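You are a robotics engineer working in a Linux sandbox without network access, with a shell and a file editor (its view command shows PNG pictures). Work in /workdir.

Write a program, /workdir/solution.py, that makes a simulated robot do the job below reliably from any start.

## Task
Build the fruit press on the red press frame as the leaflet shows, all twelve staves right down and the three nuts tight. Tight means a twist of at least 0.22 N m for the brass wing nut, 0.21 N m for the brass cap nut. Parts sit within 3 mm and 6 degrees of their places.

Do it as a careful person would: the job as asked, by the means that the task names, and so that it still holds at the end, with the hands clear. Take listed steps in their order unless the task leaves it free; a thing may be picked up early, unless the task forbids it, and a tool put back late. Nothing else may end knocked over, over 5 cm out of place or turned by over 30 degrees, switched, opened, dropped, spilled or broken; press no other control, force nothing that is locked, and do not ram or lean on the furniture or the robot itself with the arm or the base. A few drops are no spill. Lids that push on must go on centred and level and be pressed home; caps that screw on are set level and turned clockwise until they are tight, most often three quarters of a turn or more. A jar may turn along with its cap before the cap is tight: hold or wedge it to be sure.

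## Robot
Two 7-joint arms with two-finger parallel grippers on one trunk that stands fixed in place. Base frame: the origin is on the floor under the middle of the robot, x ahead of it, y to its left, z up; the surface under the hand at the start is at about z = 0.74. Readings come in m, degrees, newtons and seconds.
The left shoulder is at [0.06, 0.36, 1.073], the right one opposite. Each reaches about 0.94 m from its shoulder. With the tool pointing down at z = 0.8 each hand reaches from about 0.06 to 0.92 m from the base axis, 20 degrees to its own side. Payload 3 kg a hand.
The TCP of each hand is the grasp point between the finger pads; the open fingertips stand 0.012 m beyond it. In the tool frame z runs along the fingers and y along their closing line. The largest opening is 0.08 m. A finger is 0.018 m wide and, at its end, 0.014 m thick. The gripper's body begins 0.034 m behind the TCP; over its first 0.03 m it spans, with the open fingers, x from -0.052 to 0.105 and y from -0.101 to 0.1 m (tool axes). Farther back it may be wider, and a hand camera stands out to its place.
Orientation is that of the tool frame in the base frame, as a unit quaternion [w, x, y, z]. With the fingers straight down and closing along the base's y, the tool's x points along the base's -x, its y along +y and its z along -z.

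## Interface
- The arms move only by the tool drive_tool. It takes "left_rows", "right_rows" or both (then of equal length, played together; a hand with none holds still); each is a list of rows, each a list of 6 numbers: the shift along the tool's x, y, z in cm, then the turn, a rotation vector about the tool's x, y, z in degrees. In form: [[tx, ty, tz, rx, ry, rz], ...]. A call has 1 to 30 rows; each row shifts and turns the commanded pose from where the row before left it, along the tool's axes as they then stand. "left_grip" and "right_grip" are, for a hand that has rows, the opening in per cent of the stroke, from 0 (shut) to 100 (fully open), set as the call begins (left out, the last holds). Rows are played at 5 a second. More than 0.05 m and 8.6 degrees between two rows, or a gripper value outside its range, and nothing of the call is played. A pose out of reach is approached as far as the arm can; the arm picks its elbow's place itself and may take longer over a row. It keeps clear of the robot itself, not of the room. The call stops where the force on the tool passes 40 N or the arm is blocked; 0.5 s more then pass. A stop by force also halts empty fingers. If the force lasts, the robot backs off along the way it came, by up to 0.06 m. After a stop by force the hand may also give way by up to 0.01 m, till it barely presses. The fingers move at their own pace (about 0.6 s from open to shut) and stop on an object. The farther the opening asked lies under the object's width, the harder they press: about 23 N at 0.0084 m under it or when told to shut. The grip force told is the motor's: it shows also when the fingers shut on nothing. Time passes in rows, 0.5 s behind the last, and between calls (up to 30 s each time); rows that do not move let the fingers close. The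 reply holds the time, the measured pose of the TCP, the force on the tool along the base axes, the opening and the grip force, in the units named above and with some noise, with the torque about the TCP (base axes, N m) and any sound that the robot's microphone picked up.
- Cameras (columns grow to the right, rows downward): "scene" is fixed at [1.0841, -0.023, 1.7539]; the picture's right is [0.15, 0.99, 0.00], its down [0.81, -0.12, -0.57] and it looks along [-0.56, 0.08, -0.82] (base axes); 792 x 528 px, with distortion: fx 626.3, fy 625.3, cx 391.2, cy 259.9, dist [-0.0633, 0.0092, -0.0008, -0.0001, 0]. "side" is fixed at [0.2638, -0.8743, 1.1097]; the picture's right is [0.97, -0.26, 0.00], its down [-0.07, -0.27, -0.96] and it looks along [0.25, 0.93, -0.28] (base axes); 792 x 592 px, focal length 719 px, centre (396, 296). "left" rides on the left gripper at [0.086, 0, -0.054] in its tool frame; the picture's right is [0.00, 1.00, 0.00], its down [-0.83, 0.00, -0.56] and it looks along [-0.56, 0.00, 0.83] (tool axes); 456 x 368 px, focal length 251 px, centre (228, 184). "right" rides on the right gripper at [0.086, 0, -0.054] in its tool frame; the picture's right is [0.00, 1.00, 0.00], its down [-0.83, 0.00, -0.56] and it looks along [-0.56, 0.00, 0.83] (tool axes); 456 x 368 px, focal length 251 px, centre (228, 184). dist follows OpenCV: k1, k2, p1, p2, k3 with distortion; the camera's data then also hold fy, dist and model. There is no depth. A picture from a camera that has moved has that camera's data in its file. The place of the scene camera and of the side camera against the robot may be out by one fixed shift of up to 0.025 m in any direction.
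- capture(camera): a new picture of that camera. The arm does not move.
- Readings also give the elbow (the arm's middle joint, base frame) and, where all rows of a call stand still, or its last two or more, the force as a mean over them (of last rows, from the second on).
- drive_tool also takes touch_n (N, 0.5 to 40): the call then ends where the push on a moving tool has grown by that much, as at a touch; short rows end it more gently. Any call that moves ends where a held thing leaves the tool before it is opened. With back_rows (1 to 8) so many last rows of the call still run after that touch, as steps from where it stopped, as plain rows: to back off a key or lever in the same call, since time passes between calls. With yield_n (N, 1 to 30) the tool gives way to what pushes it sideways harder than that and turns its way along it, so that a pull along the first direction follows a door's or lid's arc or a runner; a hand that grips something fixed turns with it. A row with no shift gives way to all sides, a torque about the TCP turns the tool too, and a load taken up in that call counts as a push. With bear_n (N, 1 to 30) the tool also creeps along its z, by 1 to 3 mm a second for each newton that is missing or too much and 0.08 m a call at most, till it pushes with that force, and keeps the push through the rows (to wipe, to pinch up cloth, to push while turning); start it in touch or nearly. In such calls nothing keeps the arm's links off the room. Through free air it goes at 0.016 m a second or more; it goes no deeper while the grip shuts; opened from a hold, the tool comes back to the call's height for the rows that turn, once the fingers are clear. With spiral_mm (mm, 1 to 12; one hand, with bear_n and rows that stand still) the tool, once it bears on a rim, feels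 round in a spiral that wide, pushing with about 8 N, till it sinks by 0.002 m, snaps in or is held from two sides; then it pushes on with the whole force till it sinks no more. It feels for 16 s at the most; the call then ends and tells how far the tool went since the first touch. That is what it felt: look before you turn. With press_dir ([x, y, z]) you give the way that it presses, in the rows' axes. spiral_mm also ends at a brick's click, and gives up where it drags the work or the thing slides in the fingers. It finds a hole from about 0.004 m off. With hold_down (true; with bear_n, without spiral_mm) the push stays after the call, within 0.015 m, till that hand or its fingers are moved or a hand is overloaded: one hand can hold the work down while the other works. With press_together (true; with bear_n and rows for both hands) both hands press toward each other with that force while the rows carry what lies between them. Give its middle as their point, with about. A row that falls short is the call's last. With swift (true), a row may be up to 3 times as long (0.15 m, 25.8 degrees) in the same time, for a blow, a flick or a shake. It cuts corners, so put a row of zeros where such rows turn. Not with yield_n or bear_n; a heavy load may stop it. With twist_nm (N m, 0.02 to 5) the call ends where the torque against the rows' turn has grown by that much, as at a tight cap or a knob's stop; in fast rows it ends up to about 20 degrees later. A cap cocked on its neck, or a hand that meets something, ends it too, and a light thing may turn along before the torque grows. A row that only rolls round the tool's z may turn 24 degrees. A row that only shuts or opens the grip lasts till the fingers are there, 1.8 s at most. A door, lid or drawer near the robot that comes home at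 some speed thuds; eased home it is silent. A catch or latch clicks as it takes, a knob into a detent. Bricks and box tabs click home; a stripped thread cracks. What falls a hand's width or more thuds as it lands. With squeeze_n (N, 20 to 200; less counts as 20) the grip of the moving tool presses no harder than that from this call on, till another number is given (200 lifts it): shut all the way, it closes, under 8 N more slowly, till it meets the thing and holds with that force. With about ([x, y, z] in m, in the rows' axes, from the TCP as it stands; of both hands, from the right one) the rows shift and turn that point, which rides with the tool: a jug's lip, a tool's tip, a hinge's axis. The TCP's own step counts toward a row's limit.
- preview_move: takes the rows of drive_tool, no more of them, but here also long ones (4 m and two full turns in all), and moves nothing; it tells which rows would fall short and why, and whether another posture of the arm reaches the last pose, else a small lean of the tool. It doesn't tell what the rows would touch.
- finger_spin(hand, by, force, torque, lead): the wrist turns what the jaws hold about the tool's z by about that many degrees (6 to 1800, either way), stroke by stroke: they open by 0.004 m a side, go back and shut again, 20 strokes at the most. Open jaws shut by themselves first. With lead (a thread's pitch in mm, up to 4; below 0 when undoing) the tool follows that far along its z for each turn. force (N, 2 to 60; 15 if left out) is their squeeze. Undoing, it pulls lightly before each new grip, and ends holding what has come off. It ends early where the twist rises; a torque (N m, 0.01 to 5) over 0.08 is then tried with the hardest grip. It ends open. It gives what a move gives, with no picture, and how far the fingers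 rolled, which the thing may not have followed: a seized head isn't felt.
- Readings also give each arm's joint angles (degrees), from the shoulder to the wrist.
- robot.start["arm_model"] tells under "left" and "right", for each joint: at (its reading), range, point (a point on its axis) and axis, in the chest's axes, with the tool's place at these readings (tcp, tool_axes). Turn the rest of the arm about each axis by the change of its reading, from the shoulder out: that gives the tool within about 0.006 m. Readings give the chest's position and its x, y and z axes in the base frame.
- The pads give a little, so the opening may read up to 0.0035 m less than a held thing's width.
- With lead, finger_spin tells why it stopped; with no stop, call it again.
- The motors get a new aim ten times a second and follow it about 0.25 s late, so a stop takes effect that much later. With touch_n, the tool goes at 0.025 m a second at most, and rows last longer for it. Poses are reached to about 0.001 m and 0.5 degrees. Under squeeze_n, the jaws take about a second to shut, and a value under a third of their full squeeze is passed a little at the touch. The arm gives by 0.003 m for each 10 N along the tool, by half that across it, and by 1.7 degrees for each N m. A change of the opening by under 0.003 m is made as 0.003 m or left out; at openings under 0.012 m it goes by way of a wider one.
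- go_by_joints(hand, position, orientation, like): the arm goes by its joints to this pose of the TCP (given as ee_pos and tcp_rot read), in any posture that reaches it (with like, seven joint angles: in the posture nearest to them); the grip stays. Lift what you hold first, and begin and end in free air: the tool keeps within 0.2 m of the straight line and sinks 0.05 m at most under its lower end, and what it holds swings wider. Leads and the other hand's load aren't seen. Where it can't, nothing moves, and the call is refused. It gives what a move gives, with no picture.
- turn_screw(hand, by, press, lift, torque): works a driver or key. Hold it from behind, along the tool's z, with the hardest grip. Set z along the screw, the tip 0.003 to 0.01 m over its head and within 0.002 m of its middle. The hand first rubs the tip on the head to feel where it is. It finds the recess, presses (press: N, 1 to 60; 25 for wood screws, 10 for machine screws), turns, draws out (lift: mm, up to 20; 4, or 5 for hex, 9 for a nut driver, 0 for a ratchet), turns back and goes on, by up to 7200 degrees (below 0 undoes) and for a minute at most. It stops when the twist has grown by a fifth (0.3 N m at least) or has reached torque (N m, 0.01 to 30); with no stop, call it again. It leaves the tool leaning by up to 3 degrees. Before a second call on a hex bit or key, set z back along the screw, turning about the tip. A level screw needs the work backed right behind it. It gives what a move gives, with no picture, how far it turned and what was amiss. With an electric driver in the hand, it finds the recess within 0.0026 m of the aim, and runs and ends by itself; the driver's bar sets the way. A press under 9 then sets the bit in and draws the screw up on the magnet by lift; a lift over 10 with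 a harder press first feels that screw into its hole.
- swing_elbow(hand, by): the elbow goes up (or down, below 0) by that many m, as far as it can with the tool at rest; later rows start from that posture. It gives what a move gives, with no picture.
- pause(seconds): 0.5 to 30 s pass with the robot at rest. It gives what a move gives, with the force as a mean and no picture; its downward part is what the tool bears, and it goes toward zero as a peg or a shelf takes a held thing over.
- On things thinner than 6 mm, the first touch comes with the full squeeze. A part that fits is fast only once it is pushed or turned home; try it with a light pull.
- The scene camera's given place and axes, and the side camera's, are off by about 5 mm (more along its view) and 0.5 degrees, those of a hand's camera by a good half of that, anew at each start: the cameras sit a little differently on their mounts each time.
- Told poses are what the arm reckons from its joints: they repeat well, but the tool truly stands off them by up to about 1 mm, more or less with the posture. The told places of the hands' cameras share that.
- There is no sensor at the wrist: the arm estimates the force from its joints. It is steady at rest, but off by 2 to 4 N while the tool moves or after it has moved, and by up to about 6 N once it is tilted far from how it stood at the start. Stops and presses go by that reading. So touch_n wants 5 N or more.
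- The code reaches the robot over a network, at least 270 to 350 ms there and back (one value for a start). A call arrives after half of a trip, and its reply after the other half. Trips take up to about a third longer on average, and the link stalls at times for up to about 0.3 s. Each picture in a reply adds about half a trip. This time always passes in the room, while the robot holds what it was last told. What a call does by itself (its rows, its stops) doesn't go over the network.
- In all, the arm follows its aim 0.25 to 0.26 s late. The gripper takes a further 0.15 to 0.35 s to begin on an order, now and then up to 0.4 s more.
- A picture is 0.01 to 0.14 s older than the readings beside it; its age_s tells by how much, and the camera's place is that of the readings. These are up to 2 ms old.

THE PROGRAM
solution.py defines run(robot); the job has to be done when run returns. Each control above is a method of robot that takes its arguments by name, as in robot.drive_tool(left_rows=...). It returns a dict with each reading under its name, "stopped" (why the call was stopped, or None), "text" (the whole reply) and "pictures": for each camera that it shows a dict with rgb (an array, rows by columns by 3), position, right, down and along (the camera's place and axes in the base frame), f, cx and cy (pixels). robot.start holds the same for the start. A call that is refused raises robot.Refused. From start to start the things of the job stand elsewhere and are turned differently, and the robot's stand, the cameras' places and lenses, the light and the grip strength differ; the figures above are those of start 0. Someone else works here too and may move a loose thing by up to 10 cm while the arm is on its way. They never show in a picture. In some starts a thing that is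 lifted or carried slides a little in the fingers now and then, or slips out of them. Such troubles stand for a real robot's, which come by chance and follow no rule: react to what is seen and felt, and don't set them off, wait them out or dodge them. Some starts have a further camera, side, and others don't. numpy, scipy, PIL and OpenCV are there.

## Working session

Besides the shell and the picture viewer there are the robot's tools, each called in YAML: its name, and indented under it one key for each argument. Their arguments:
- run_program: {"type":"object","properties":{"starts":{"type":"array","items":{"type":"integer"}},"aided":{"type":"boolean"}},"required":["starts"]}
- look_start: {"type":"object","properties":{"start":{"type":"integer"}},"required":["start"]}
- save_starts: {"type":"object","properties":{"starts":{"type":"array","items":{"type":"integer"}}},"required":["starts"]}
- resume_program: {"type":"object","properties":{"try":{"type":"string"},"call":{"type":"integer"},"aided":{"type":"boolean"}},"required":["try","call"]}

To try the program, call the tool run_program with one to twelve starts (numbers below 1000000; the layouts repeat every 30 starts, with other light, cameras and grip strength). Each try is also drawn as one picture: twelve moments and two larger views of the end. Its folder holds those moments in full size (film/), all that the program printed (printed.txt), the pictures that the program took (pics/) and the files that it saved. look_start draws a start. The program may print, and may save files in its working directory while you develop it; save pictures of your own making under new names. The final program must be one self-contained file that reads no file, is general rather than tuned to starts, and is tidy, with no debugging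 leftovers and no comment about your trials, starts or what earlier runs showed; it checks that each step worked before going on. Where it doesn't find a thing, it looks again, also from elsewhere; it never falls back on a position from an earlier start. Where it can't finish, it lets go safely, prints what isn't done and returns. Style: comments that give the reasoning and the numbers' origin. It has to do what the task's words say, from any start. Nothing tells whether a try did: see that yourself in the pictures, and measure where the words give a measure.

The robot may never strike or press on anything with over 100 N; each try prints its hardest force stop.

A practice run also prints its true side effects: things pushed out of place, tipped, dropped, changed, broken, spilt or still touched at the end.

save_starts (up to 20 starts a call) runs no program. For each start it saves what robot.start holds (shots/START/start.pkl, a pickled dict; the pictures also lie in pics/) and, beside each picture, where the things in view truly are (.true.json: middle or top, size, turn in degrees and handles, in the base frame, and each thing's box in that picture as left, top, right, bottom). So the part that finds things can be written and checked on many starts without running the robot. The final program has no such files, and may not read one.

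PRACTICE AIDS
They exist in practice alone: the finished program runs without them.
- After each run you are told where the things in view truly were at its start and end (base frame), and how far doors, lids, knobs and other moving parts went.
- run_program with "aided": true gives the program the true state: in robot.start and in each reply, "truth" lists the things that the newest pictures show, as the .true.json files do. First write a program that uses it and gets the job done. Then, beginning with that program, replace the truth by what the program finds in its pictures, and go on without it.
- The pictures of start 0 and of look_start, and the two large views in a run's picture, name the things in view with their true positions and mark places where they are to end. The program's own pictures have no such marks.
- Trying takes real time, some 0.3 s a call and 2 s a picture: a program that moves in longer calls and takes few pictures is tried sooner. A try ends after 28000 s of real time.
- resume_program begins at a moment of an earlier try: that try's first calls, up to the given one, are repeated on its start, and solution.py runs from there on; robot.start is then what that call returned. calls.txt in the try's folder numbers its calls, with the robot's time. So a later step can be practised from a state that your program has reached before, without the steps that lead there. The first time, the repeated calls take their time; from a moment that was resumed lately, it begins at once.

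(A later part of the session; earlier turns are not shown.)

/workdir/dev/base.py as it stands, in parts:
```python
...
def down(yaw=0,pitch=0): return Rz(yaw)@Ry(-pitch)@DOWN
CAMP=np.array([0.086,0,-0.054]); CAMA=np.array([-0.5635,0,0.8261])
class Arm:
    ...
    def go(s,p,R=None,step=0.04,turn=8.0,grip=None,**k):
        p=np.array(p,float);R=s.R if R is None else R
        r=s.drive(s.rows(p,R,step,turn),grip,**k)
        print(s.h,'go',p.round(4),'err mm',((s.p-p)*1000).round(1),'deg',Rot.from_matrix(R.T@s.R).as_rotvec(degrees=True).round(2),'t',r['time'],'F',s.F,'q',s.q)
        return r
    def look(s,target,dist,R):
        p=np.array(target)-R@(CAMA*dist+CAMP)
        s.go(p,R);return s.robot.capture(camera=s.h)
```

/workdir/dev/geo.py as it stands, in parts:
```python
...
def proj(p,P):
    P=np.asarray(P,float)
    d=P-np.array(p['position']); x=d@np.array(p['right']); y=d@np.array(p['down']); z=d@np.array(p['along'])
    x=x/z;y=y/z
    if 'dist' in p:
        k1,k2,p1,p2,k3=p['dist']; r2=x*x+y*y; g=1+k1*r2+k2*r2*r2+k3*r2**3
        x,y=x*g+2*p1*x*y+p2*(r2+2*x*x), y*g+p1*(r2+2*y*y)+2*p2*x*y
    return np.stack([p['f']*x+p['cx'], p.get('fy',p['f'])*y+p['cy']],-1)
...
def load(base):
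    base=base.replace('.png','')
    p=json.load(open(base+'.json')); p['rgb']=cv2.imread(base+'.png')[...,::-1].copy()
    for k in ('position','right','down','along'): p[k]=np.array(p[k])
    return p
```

View /workdir/v/a.png

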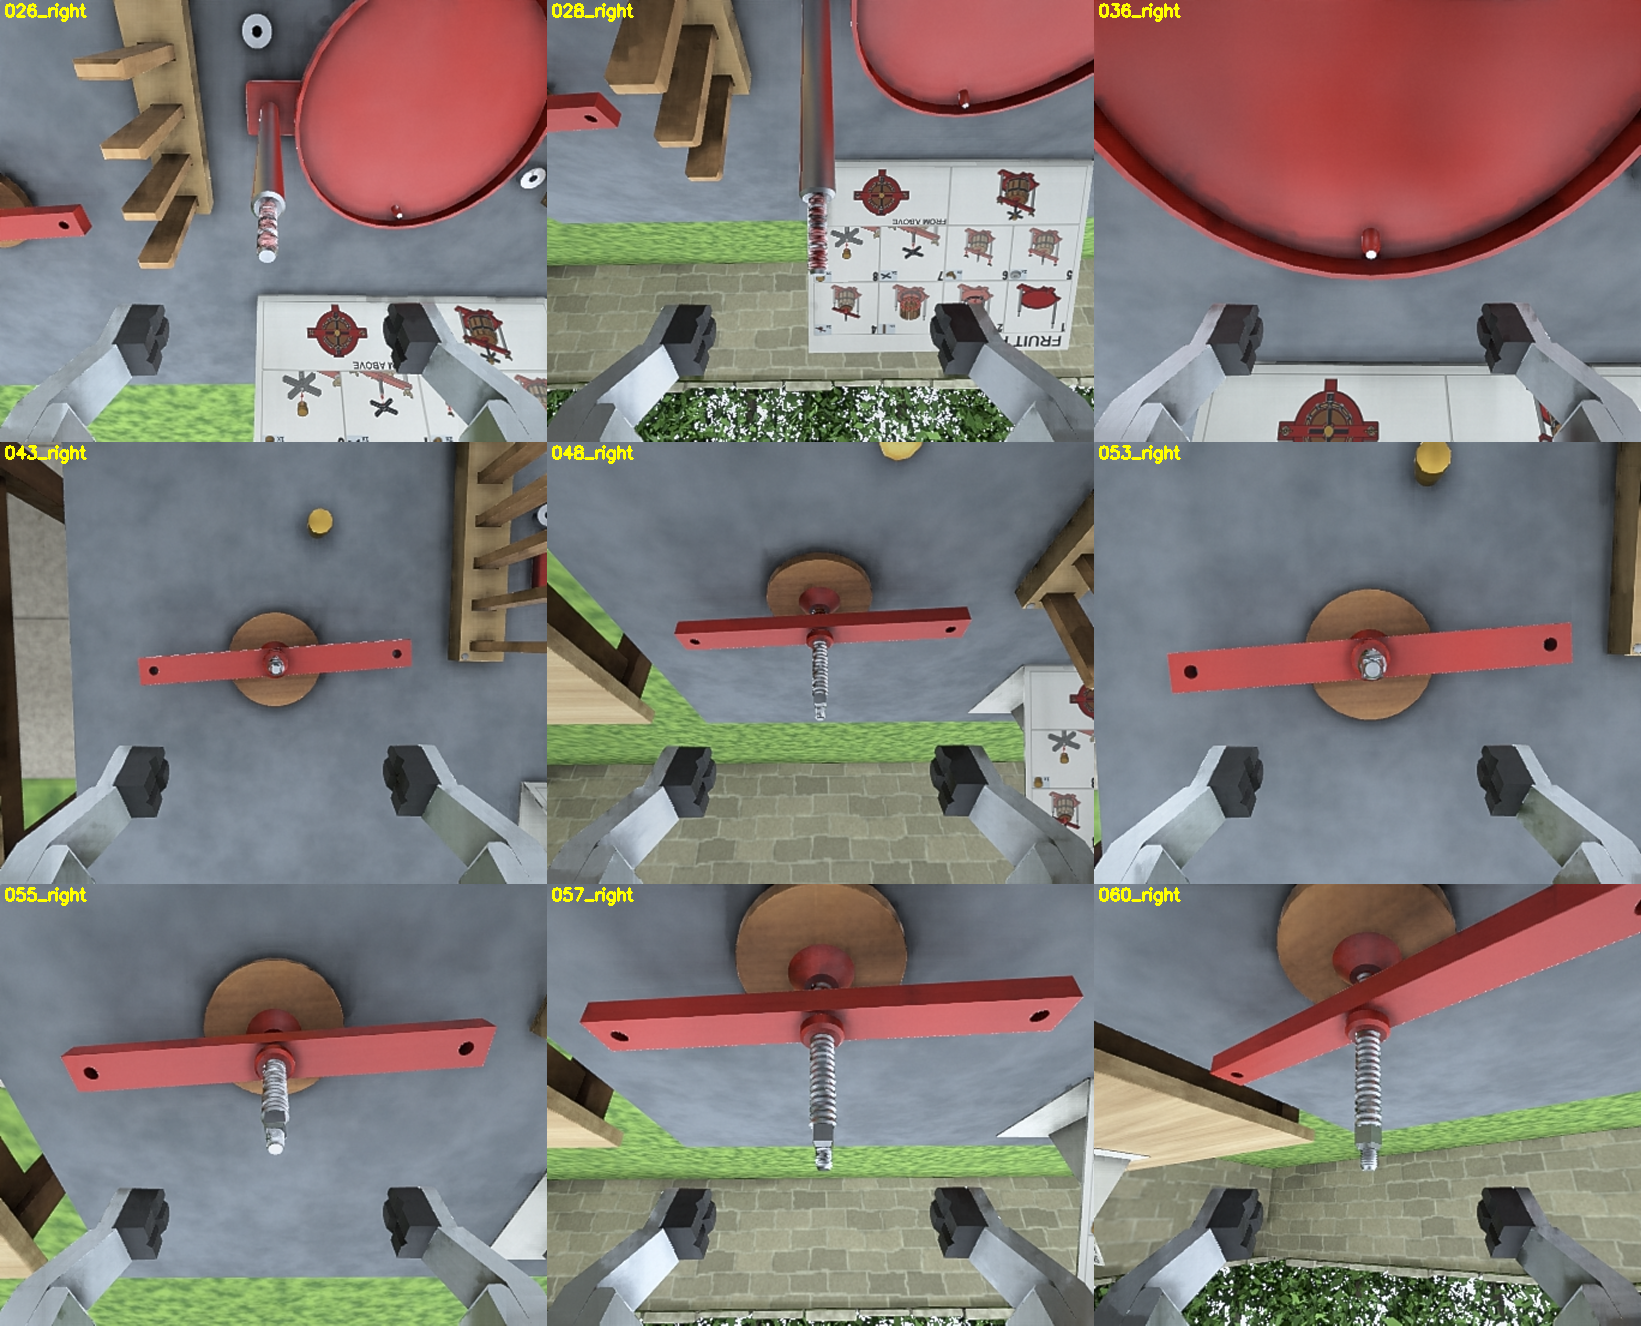

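View /workdir/v/b.png

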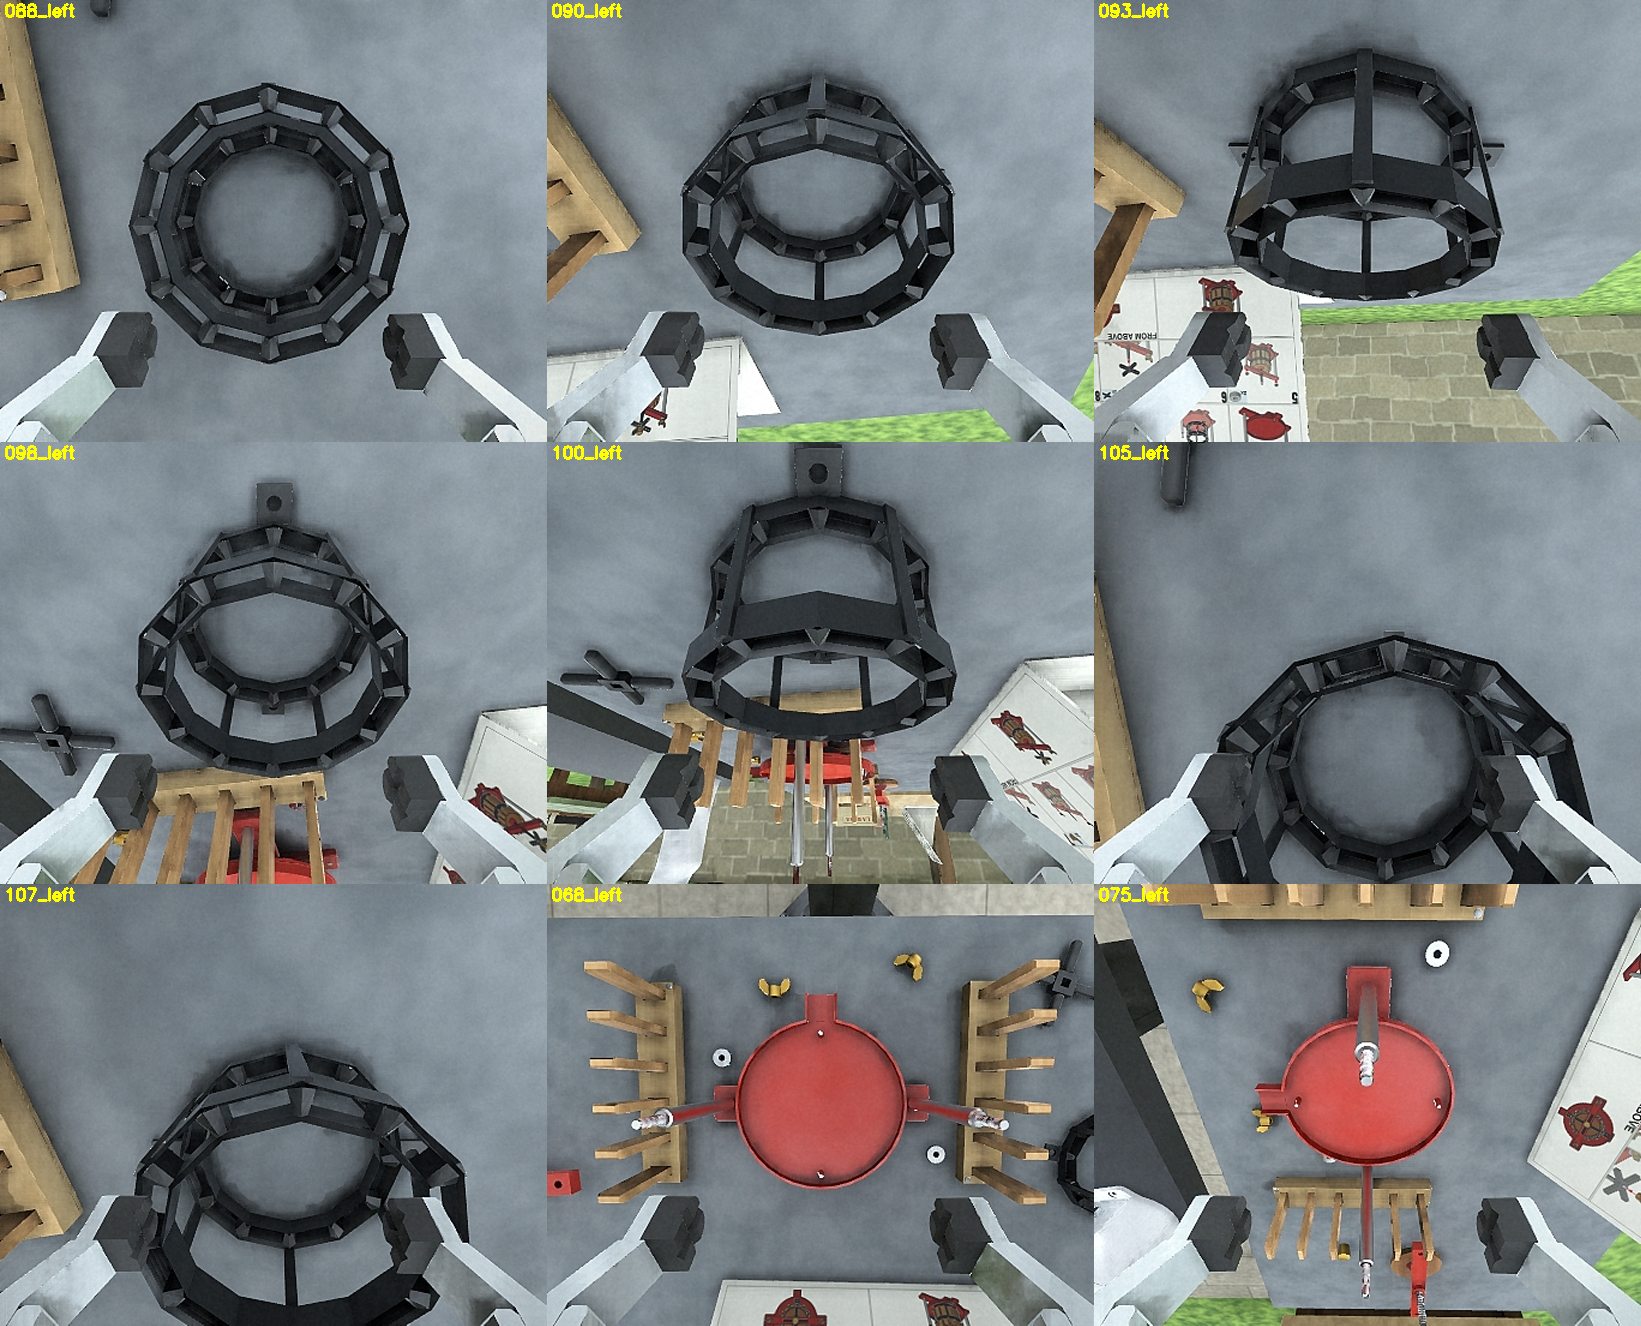

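```bash
cd /workdir/dev; cat > ba.py <<'E'
"""dev: feature-based hand-eye bundle adjustment for the pictures of one run"""
import sys,glob,itertools
from geo import *
from scipy.spatial.transform import Rotation as Rot
from scipy.optimize import least_squares
def camRT(p): 
    R=np.stack([p['right'],p['down'],p['along']],1);u,_,v=np.linalg.svd(R);return u@v,np.array(p['position'])
def corrected(p,x):
    R,t=camRT(p);t=t+R@x[:3];R=R@Rot.from_rotvec(x[3:6]).as_matrix()
    q=dict(p);q.update(position=t,right=R[:,0],down=R[:,1],along=R[:,2]);return q
def run(files,off=0.5):
    P=[load(f) for f in files];sift=cv2.SIFT_create(contrastThreshold=0.02,enable_precise_upscale=True)
    m=np.full((368,456),255,'u1');m[240:,:160]=0;m[240:,296:]=0
    K=[]
    for p in P:
        g=cv2.cvtColor(p['rgb'],cv2.COLOR_RGB2GRAY);kp,de=sift.detectAndCompute(g,m);K.append((np.array([k.pt for k in kp])+off,de,np.array([k.size for k in kp])))
    bf=cv2.BFMatcher();M=[]
    for i,j in itertools.combinations(range(len(P)),2):
        if np.linalg.norm(P[i]['position']-P[j]['position'])<0.02: continue
        for a,b in bf.knnMatch(K[i][1],K[j][1],k=2):
            if a.distance<0.7*b.distance and K[i][2][a.queryIdx]<7: M.append((i,j,*K[i][0][a.queryIdx],*K[j][0][a.trainIdx]))
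    M=np.array(M);I=M[:,0].astype(int);J=M[:,1].astype(int)
    Rs=np.array([camRT(p)[0] for p in P]);ts=np.array([camRT(p)[1] for p in P])
    def res(x,sel):
        f=251.1
        t=ts+Rs@x[:3];R=Rs@Rot.from_rotvec(x[3:6]).as_matrix()
        if len(x)>6:
            e=x[6:].reshape(-1,6);t=t+e[:,:3];R=Rot.from_rotvec(e[:,3:]).as_matrix()@R
        m=M[sel];i=I[sel];j=J[sel]
        a=np.einsum('nij,nj->ni',R[i],np.c_[(m[:,2]-228)/f,(m[:,3]-184)/f,np.ones(len(m))]);b=np.einsum('nij,nj->ni',R[j],np.c_[(m[:,4]-228)/f,(m[:,5]-184)/f,np.ones(len(m))])
        B=t[j]-t[i];na=np.cross(B,a);nb=np.cross(B,b)
        la=np.einsum('nji,nj->ni',R[j],na);lb=np.einsum('nji,nj->ni',R[i],nb)
        r=f*np.sum(na*b,1)/np.sqrt(np.sum(la[:,:2]**2,1)+np.sum(lb[:,:2]**2,1))
        return r
    x=np.zeros(6);al=np.ones(len(M),bool)
    for th in (8,3,1.5,1):
        sel=np.abs(res(x,al))<th
        x=least_squares(lambda x:res(x,sel),x,loss='cauchy',f_scale=th/3,x_scale=1e-3).x
    print(len(M),sel.sum(),'rms',res(x,sel).std().round(3),'t mm',(x[:3]*1e3).round(2),'r deg',np.degrees(x[3:]).round(3))
    y=np.r_[x,np.zeros(6*len(P))];sg=np.tile([.0004]*3+[.0008]*3,len(P))
    y=least_squares(lambda y:np.r_[res(y,sel)/0.3,y[6:]/sg],y,loss='soft_l1',x_scale=1e-3).x
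    e=y[6:].reshape(-1,6)
    print(' free: rms',res(y,sel).std().round(3),'t mm',(y[:3]*1e3).round(2),'r deg',np.degrees(y[3:6]).round(3),'view sd',(e[:,:3].std(0)*1e3).round(2),np.degrees(e[:,3:].std(0)).round(3))
    return y[:6]
if __name__=='__main__':
    for h in ('left','right'):
        fs=sorted(glob.glob(f'../runs/{sys.argv[1]}/pics/*_{h}.png'))[1:]
        if len(fs)>3:
            for off in (0.5,0): x=run(fs,off)
E
time python3 ba.py 004_start2
```

```text
500 135 rms 0.329 t mm [ 1.11 -3.19  0.21] r deg [-0.362 -0.281 -0.145]
 free: rms 0.253 t mm [ 1.26 -2.85 -1.7 ] r deg [-0.29  -0.327 -0.119] view sd [0.11 0.11 0.21] [0.01  0.014 0.016]
500 136 rms 0.334 t mm [ 1.2  -2.87  0.15] r deg [-0.405 -0.207 -0.156]
 free: rms 0.256 t mm [ 1.29 -2.47 -1.54] r deg [-0.329 -0.244 -0.133] view sd [0.12 0.12 0.2 ] [0.01  0.016 0.016]
1639 709 rms 0.248 t mm [-1.08  0.15 -7.3 ] r deg [0.206 0.241 0.262]
 free: rms 0.205 t mm [-1.15  0.43 -6.96] r deg [0.215 0.241 0.235] view sd [0.12 0.17 0.17] [0.013 0.014 0.013]
1639 709 rms 0.241 t mm [-0.74  0.37 -7.13] r deg [0.146 0.291 0.251]
 free: rms 0.205 t mm [-0.68  0.73 -6.97] r deg [0.148 0.274 0.239] view sd [0.11 0.16 0.14] [0.012 0.013 0.015]
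real	0m4.895s
user	0m7.026s
sys	0m0.362s
```

```bash
cd /workdir/dev; cat >> ba.py <<'E'
HE2={'left':np.r_[np.array([1.25,-2.7,-1.5])*1e-3,np.radians([-0.31,-0.28,-0.125])],'right':np.r_[np.array([-0.9,0.55,-7.0])*1e-3,np.radians([0.18,0.26,0.237])]}
def cal(f,HE=HE2):
    p=load(f);h='left' if 'left' in f else 'right';q=corrected(p,HE[h]);q['cx']-=0.5;q['cy']-=0.5;return q
E
python3 - <<'E'
from ba import *
p=cal('../runs/004_start2/pics/068_left')
f=lambda x,y:((x-547)/1.2,(y-884)/1.2)
for n,uv in dict(w1=(909,966),w2=(775,990),col=(722,1057),col2=(936,1154),handle=(1066,985)).items(): print(n,onz(p,*f(*uv),.748).round(4))
p=cal('../runs/004_start2/pics/043_right');print('cap',onz(p,320/1.2,(521-442)/1.2,0.77))
E
cat > ex3.py <<'E'
def run(robot):
    L=Arm(robot,'left');A=Arm(robot,'right')
    def orbit(a,t,d,views,up=1.05):
        for i,(yaw,pitch) in enumerate(views):
            R=down(yaw,pitch);p=np.array(t)-R@(CAMA*d+CAMP)
            if i==0:
                a.go([a.p[0],a.p[1],max(up,a.p[2])]);a.go([p[0],p[1],max(up,p[2])],R)
            a.look(t,d,R)
    A.go([0.45,-0.40,1.15],down())
    orbit(L,[0.318,0.072,0.75],0.115,[(0,-33),(0,0),(45,0),(-45,0)],1.05)
    orbit(L,[0.335,0.268,0.75],0.13,[(45,-33),(0,-20),(45,0),(45,15)],1.05)
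    L.go(L.p+[0,0,0.2]);L.go([0.45,0.40,1.15],down())
    orbit(A,[0.347,-0.112,0.75],0.115,[(0,-33),(0,0),(45,0),(-45,0)],1.05)
    orbit(A,[0.462,-0.449,0.755],0.115,[(0,-33),(0,0),(0,20),(45,20)],1.05)
    orbit(A,[0.439,-0.185,0.745],0.2,[(0,-33),(0,0)],1.05)
    A.go(A.p+[0,0,0.2])
    for g in (100,75,50,25,10,0):
        robot.drive_tool(left_rows=[[0]*6]*5,right_rows=[[0]*6]*5,left_grip=g,right_grip=g)
        r=robot.pause(seconds=0.5);print(g,r['left_finger_gap'],r['right_finger_gap'])
        robot.capture(camera='left');robot.capture(camera='right')
E
cat base.py ex3.py > ../solution.py
```

```text
w1 [0.3191 0.0663 0.748 ]
w2 [ 0.3494 -0.1117  0.748 ]
col [ 0.438  -0.1851  0.748 ]
col2 [0.572  0.1093 0.748 ]
handle [0.3443 0.2743 0.748 ]
cap [ 0.45654414 -0.45117034  0.77      ]
```

```bash
cd /workdir/dev; sed -i 's/0.318,0.072/0.319,0.066/; s/0.335,0.268/0.344,0.274/; s/0.347,-0.112/0.349,-0.112/; s/0.462,-0.449/0.457,-0.451/' ex3.py; sed -i "s/        print(s.h,'go'/        if VERB: print(s.h,'go'/; s/^DOWN=/VERB=False\nDOWN=/" base.py; cat base.py ex3.py > ../solution.py
```

```text
(no output)
```

run_program:
  starts: [2]
  aided: true

```text
start 2: the program ran to its end; ended at 108 s after 74 calls; force stops 7, the hardest at 115 N; side effects: none; picture: runs/005_start2/film.png
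truly, at the start (base frame, m): black hoop cage middle [0.586, 0.357, 0.784], turned -11.0 degrees; beech stave middle [0.36, 0.165, 0.804], turned -90.0 degrees; beech stave middle [0.406, 0.165, 0.804], turned -90.0 degrees; beech stave middle [0.452, 0.165, 0.804], turned -90.0 degrees; beech stave middle [0.498, 0.165, 0.804], turned -90.0 degrees; beech stave middle [0.544, 0.165, 0.804], turned -90.0 degrees; beech stave middle [0.59, 0.165, 0.804], turned -90.0 degrees; beech stave middle [0.36, -0.265, 0.804], turned -90.0 degrees; beech stave middle [0.406, -0.265, 0.804], turned -90.0 degrees; beech stave middle [0.452, -0.265, 0.804], turned -90.0 degrees; beech stave middle [0.498, -0.265, 0.804], turned -90.0 degrees; beech stave middle [0.544, -0.265, 0.804], turned -90.0 degrees; beech stave middle [0.59, -0.265, 0.804], turned -90.0 degrees; press head middle [0.607, -0.501, 0.812], turned -86.0 degrees; steel collar middle [0.572, 0.109, 0.744], turned -179.0 degrees; steel collar middle [0.439, -0.185, 0.744], turned -82.0 degrees
truly, at the end (base frame, m): black hoop cage middle [0.586, 0.357, 0.784], turned -11.0 degrees; beech stave middle [0.353, 0.165, 0.804], turned -90.0 degrees; beech stave middle [0.413, 0.165, 0.804], turned -90.0 degrees; beech stave middle [0.452, 0.165, 0.804], turned -90.0 degrees; beech stave middle [0.498, 0.165, 0.804], turned -90.0 degrees; beech stave middle [0.544, 0.165, 0.804], turned -90.0 degrees; beech stave middle [0.59, 0.165, 0.804], turned -90.0 degrees; beech stave middle [0.36, -0.265, 0.804], turned -90.0 degrees; beech stave middle [0.406, -0.265, 0.804], turned -90.0 degrees; beech stave middle [0.452, -0.265, 0.804], turned -90.0 degrees; beech stave middle [0.498, -0.265, 0.804], turned -90.0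 degrees; beech stave middle [0.544, -0.265, 0.804], turned -90.0 degrees; beech stave middle [0.59, -0.265, 0.804], turned -90.0 degrees; press head middle [0.607, -0.501, 0.812], turned -86.0 degrees; steel collar middle [0.572, 0.109, 0.744], turned -179.0 degrees; steel collar middle [0.439, -0.185, 0.744], turned -82.0 degrees
stopped stopped in row 7 (left hand): the arm was blocked; the commanded pose is now the measured one
stopped stopped in row 5 (left hand): the force on the tool passed its limit at 53 N (the readings are from after the stop); the commanded pose is now the measured one
stopped stopped in row 3 (left hand): the force on the tool passed its limit at 68 N (the readings are from after the stop); the commanded pose is now the measured one
stopped stopped in row 7 (right hand): the force on the tool passed its limit at 75 N (the readings are from after the stop); the commanded pose is now the measured one
stopped stopped in row 2 (right hand): the force on the tool passed its limit at 46 N (the readings are from after the stop); the commanded pose is now the measured one
stopped stopped in row 6 (right hand): the force on the tool passed its limit at 48 N (the readings are from after the stop); the commanded pose is now the measured one
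stopped stopped in row 5 (right hand): the force on the tool passed its limit at 115 N (the readings are from after the stop); the commanded pose is now the measured one
stopped stopped in row 3 (right hand): the force on the tool passed its limit at 53 N (the readings are from after the stop); the commanded pose is now the measured one
100 0.08 0.08
75 0.06 0.06
50 0.04 0.04
25 0.0199 0.0199
10 0.0079 0.0079
0 0.0 0.0
```

```bash
cd /workdir; P=runs/005_start2/pics; ls $P/*.png | xargs -n1 basename | tr '\n' ' '; cat > dev/crop.py <<'E'
from ba import *
def crops(files,P,size=110,scale=3,cols=4,out='../v/a.png',draw=None,HE=HE2):
    ims=[]
    for k,f in enumerate(files):
        p=cal(f,HE);c=np.round(proj(p,P[k] if np.ndim(P)==2 else P))
        sz=size if np.ndim(size) else (size,size)
        q=dict(p);q['f']=p['f']*scale;q['cx']=(p['cx']-c[0])*scale+sz[0]*scale/2;q['cy']=(p['cy']-c[1])*scale+sz[1]*scale/2
        M=np.array([[scale,0,q['cx']-p['cx']*scale],[0,scale,q['cy']-p['cy']*scale]])
        im=cv2.warpAffine(p['rgb'][...,::-1].copy(),M,(sz[0]*scale,sz[1]*scale),flags=cv2.INTER_CUBIC)
        if draw: im=draw(im,q,k)
        cv2.putText(im,f.split('/')[-1][:5],(2,14),0,.5,(0,255,0),1);ims.append(im)
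    while len(ims)%cols: ims.append(ims[0]*0)
    cv2.imwrite(out,np.vstack([np.hstack(ims[k:k+cols]) for k in range(0,len(ims),cols)]))
E
cd dev; python3 - <<'E'
from crop import *
L=sorted(glob.glob('../runs/005_start2/pics/*_left.png'))[1:];R=sorted(glob.glob('../runs/005_start2/pics/*_right.png'))[1:]
crops(L[:4]+R[:4]+R[4:8],np.array([[.319,.066,.75]]*4+[[.349,-.112,.75]]*4+[[.457,-.451,.755]]*4),size=120,scale=3)
E
```

```text
000_left.png 000_right.png 000_scene.png 000_side.png 006_left.png 008_left.png 011_left.png 013_left.png 019_left.png 021_left.png 024_left.png 026_left.png 034_right.png 036_right.png 039_right.png 041_right.png 047_right.png 049_right.png 052_right.png 054_right.png 060_right.png 062_right.png 067_left.png 068_right.png 072_left.png 073_right.png 076_left.png 077_right.png 081_left.png 082_right.png 086_left.png 087_right.png 091_left.png 092_right.png 
```

View /workdir/v/a.png

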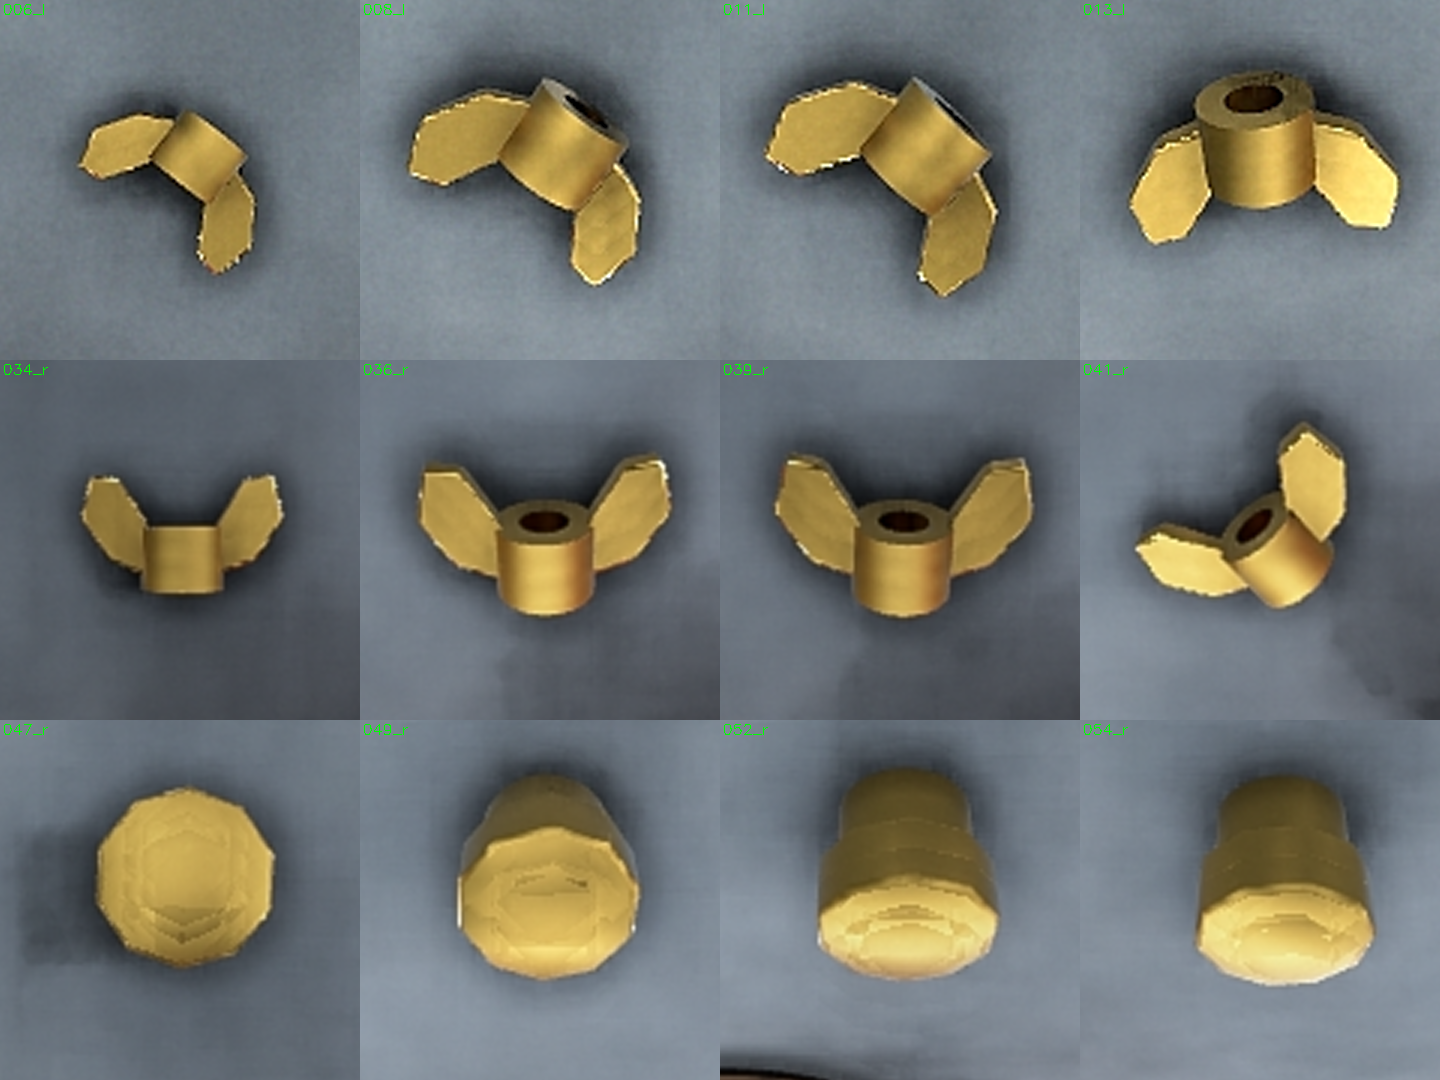

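```bash
cd /workdir/dev; cat > ortho.py <<'E'
from ba import *
def ortho(p,o,au,av,ur,vr,ppm=8,tick=5,gain=1.0):
    """plane o+u*au+v*av (mm ranges), v up"""
    o,au,av=map(lambda a:np.array(a,float),(o,au,av))
    u=np.arange(ur[0],ur[1],1/ppm);v=np.arange(vr[1],vr[0],-1/ppm)
    P=o+u[None,:,None]*au*1e-3+v[:,None,None]*av*1e-3
    uv=proj(p,P).astype('f4');im=cv2.remap(p['rgb'][...,::-1].copy(),uv[...,0],uv[...,1],cv2.INTER_CUBIC)
    im=np.clip(im.astype('f4')*gain,0,255).astype('u1')
    ov=im.copy()
    for a in range(int(np.ceil(ur[0]/tick))*tick,int(ur[1]),tick):
        x=int(round((a-ur[0])*ppm));cv2.line(ov,(x,0),(x,im.shape[0]),(0,255,0) if a%(2*tick)==0 else (255,255,0),1)
        if a%(2*tick)==0: cv2.putText(im,str(a),(x+1,10),0,.38,(0,255,255),1)
    for a in range(int(np.ceil(vr[0]/tick))*tick,int(vr[1]),tick):
        y=int(round((vr[1]-a)*ppm));cv2.line(ov,(0,y),(im.shape[1],y),(0,255,0) if a%(2*tick)==0 else (255,255,0),1)
        if a%(2*tick)==0: cv2.putText(im,str(a),(1,y-1),0,.38,(0,255,255),1)
    return cv2.addWeighted(im,.78,ov,.22,0)
def side(p,o,ur,vr,**k):
    d=np.array(o)-p['position'];d[2]=0;d/=np.linalg.norm(d)
    return ortho(p,o,[d[1],-d[0],0],[0,0,1],ur,vr,**k)
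def row(ims):
    h=max(i.shape[0] for i in ims);return np.hstack([cv2.copyMakeBorder(i,0,h-i.shape[0],0,4,0) for i in ims])
def col(ims):
    w=max(i.shape[1] for i in ims);return np.vstack([cv2.copyMakeBorder(i,0,4,0,w-i.shape[1],0) for i in ims])
A='../runs/004_start2/pics/';B='../runs/005_start2/pics/'
E
python3 - <<'E'
from ortho import *
a=side(cal(A+'028_right'),[.5,-.175,.74],(-16,16),(165,225),ppm=9)
b=side(cal(A+'057_right'),[.607,-.501,.74],(-22,22),(35,150),ppm=6)
c=side(cal(A+'036_right'),[.587,-.05,.74],(-12,12),(20,60),ppm=10)
d=side(cal(B+'052_right'),[.457,-.451,.74],(-18,18),(-8,38),ppm=8)
e=ortho(cal(B+'034_right'),[.349,-.112,.748],[0,1,0],[-1,0,0],(-26,26),(-18,18),ppm=9)
cv2.imwrite('../v/a.png',row([a,b,col([c]),col([d,e])]))
E
```

```text
(no output)
```

View /workdir/v/a.png

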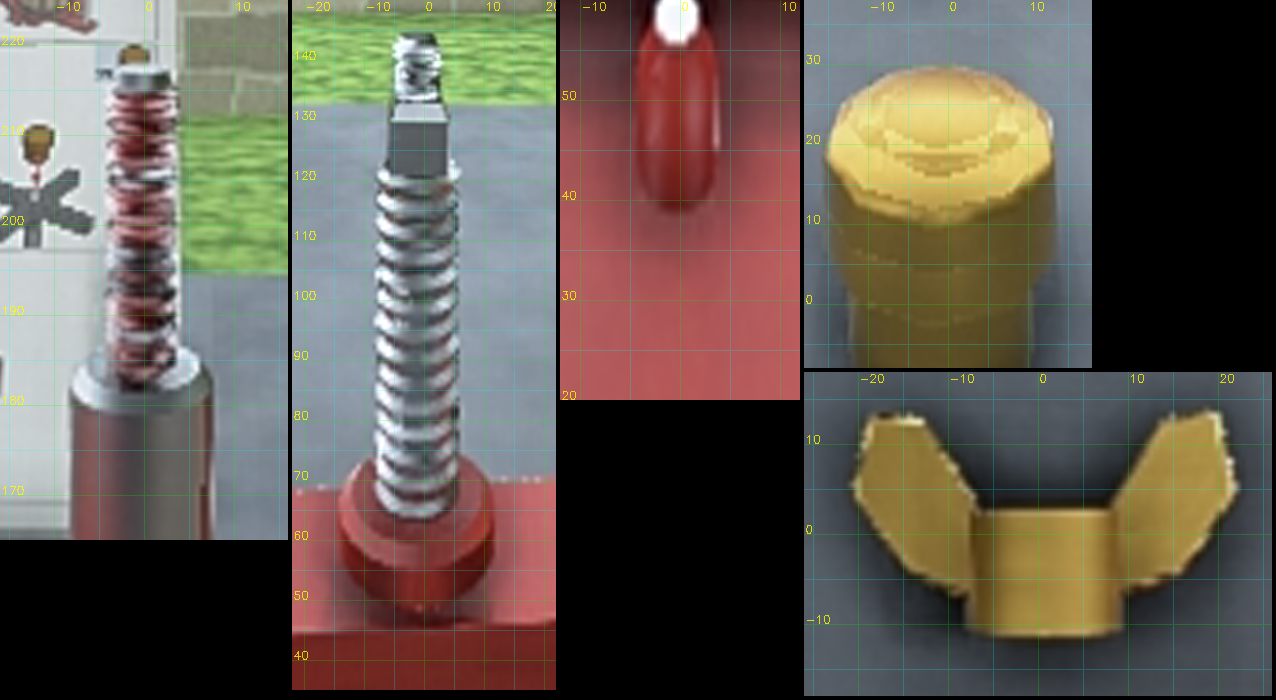

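```bash
cd /workdir/dev; python3 - <<'E'
from ortho import *
a=cv2.imread(B+'067_left.png')[250:368,0:150];b=cv2.imread(B+'081_left.png')[250:368,130:310];c=cv2.imread(B+'091_left.png')[250:368,160:280]
g=lambda i:cv2.resize((255*(i/255.)**0.75).astype('u1'),None,fx=3.4,fy=3.4,interpolation=cv2.INTER_CUBIC)
s=pickle.load(open('../shots/2/start.pkl','rb'))['pictures']
d=cv2.resize(s['scene']['rgb'][0:180,320:500,::-1],None,fx=3,fy=3,interpolation=cv2.INTER_CUBIC)
s=pickle.load(open('../shots/0/start.pkl','rb'))['pictures']
e=cv2.resize(s['side']['rgb'][0:120,280:580,::-1],None,fx=3,fy=3,interpolation=cv2.INTER_CUBIC)
cv2.imwrite('../v/a.png',col([row([g(a),g(b),g(c)]),row([d,e])]))
E
```

```text
(no output)
```

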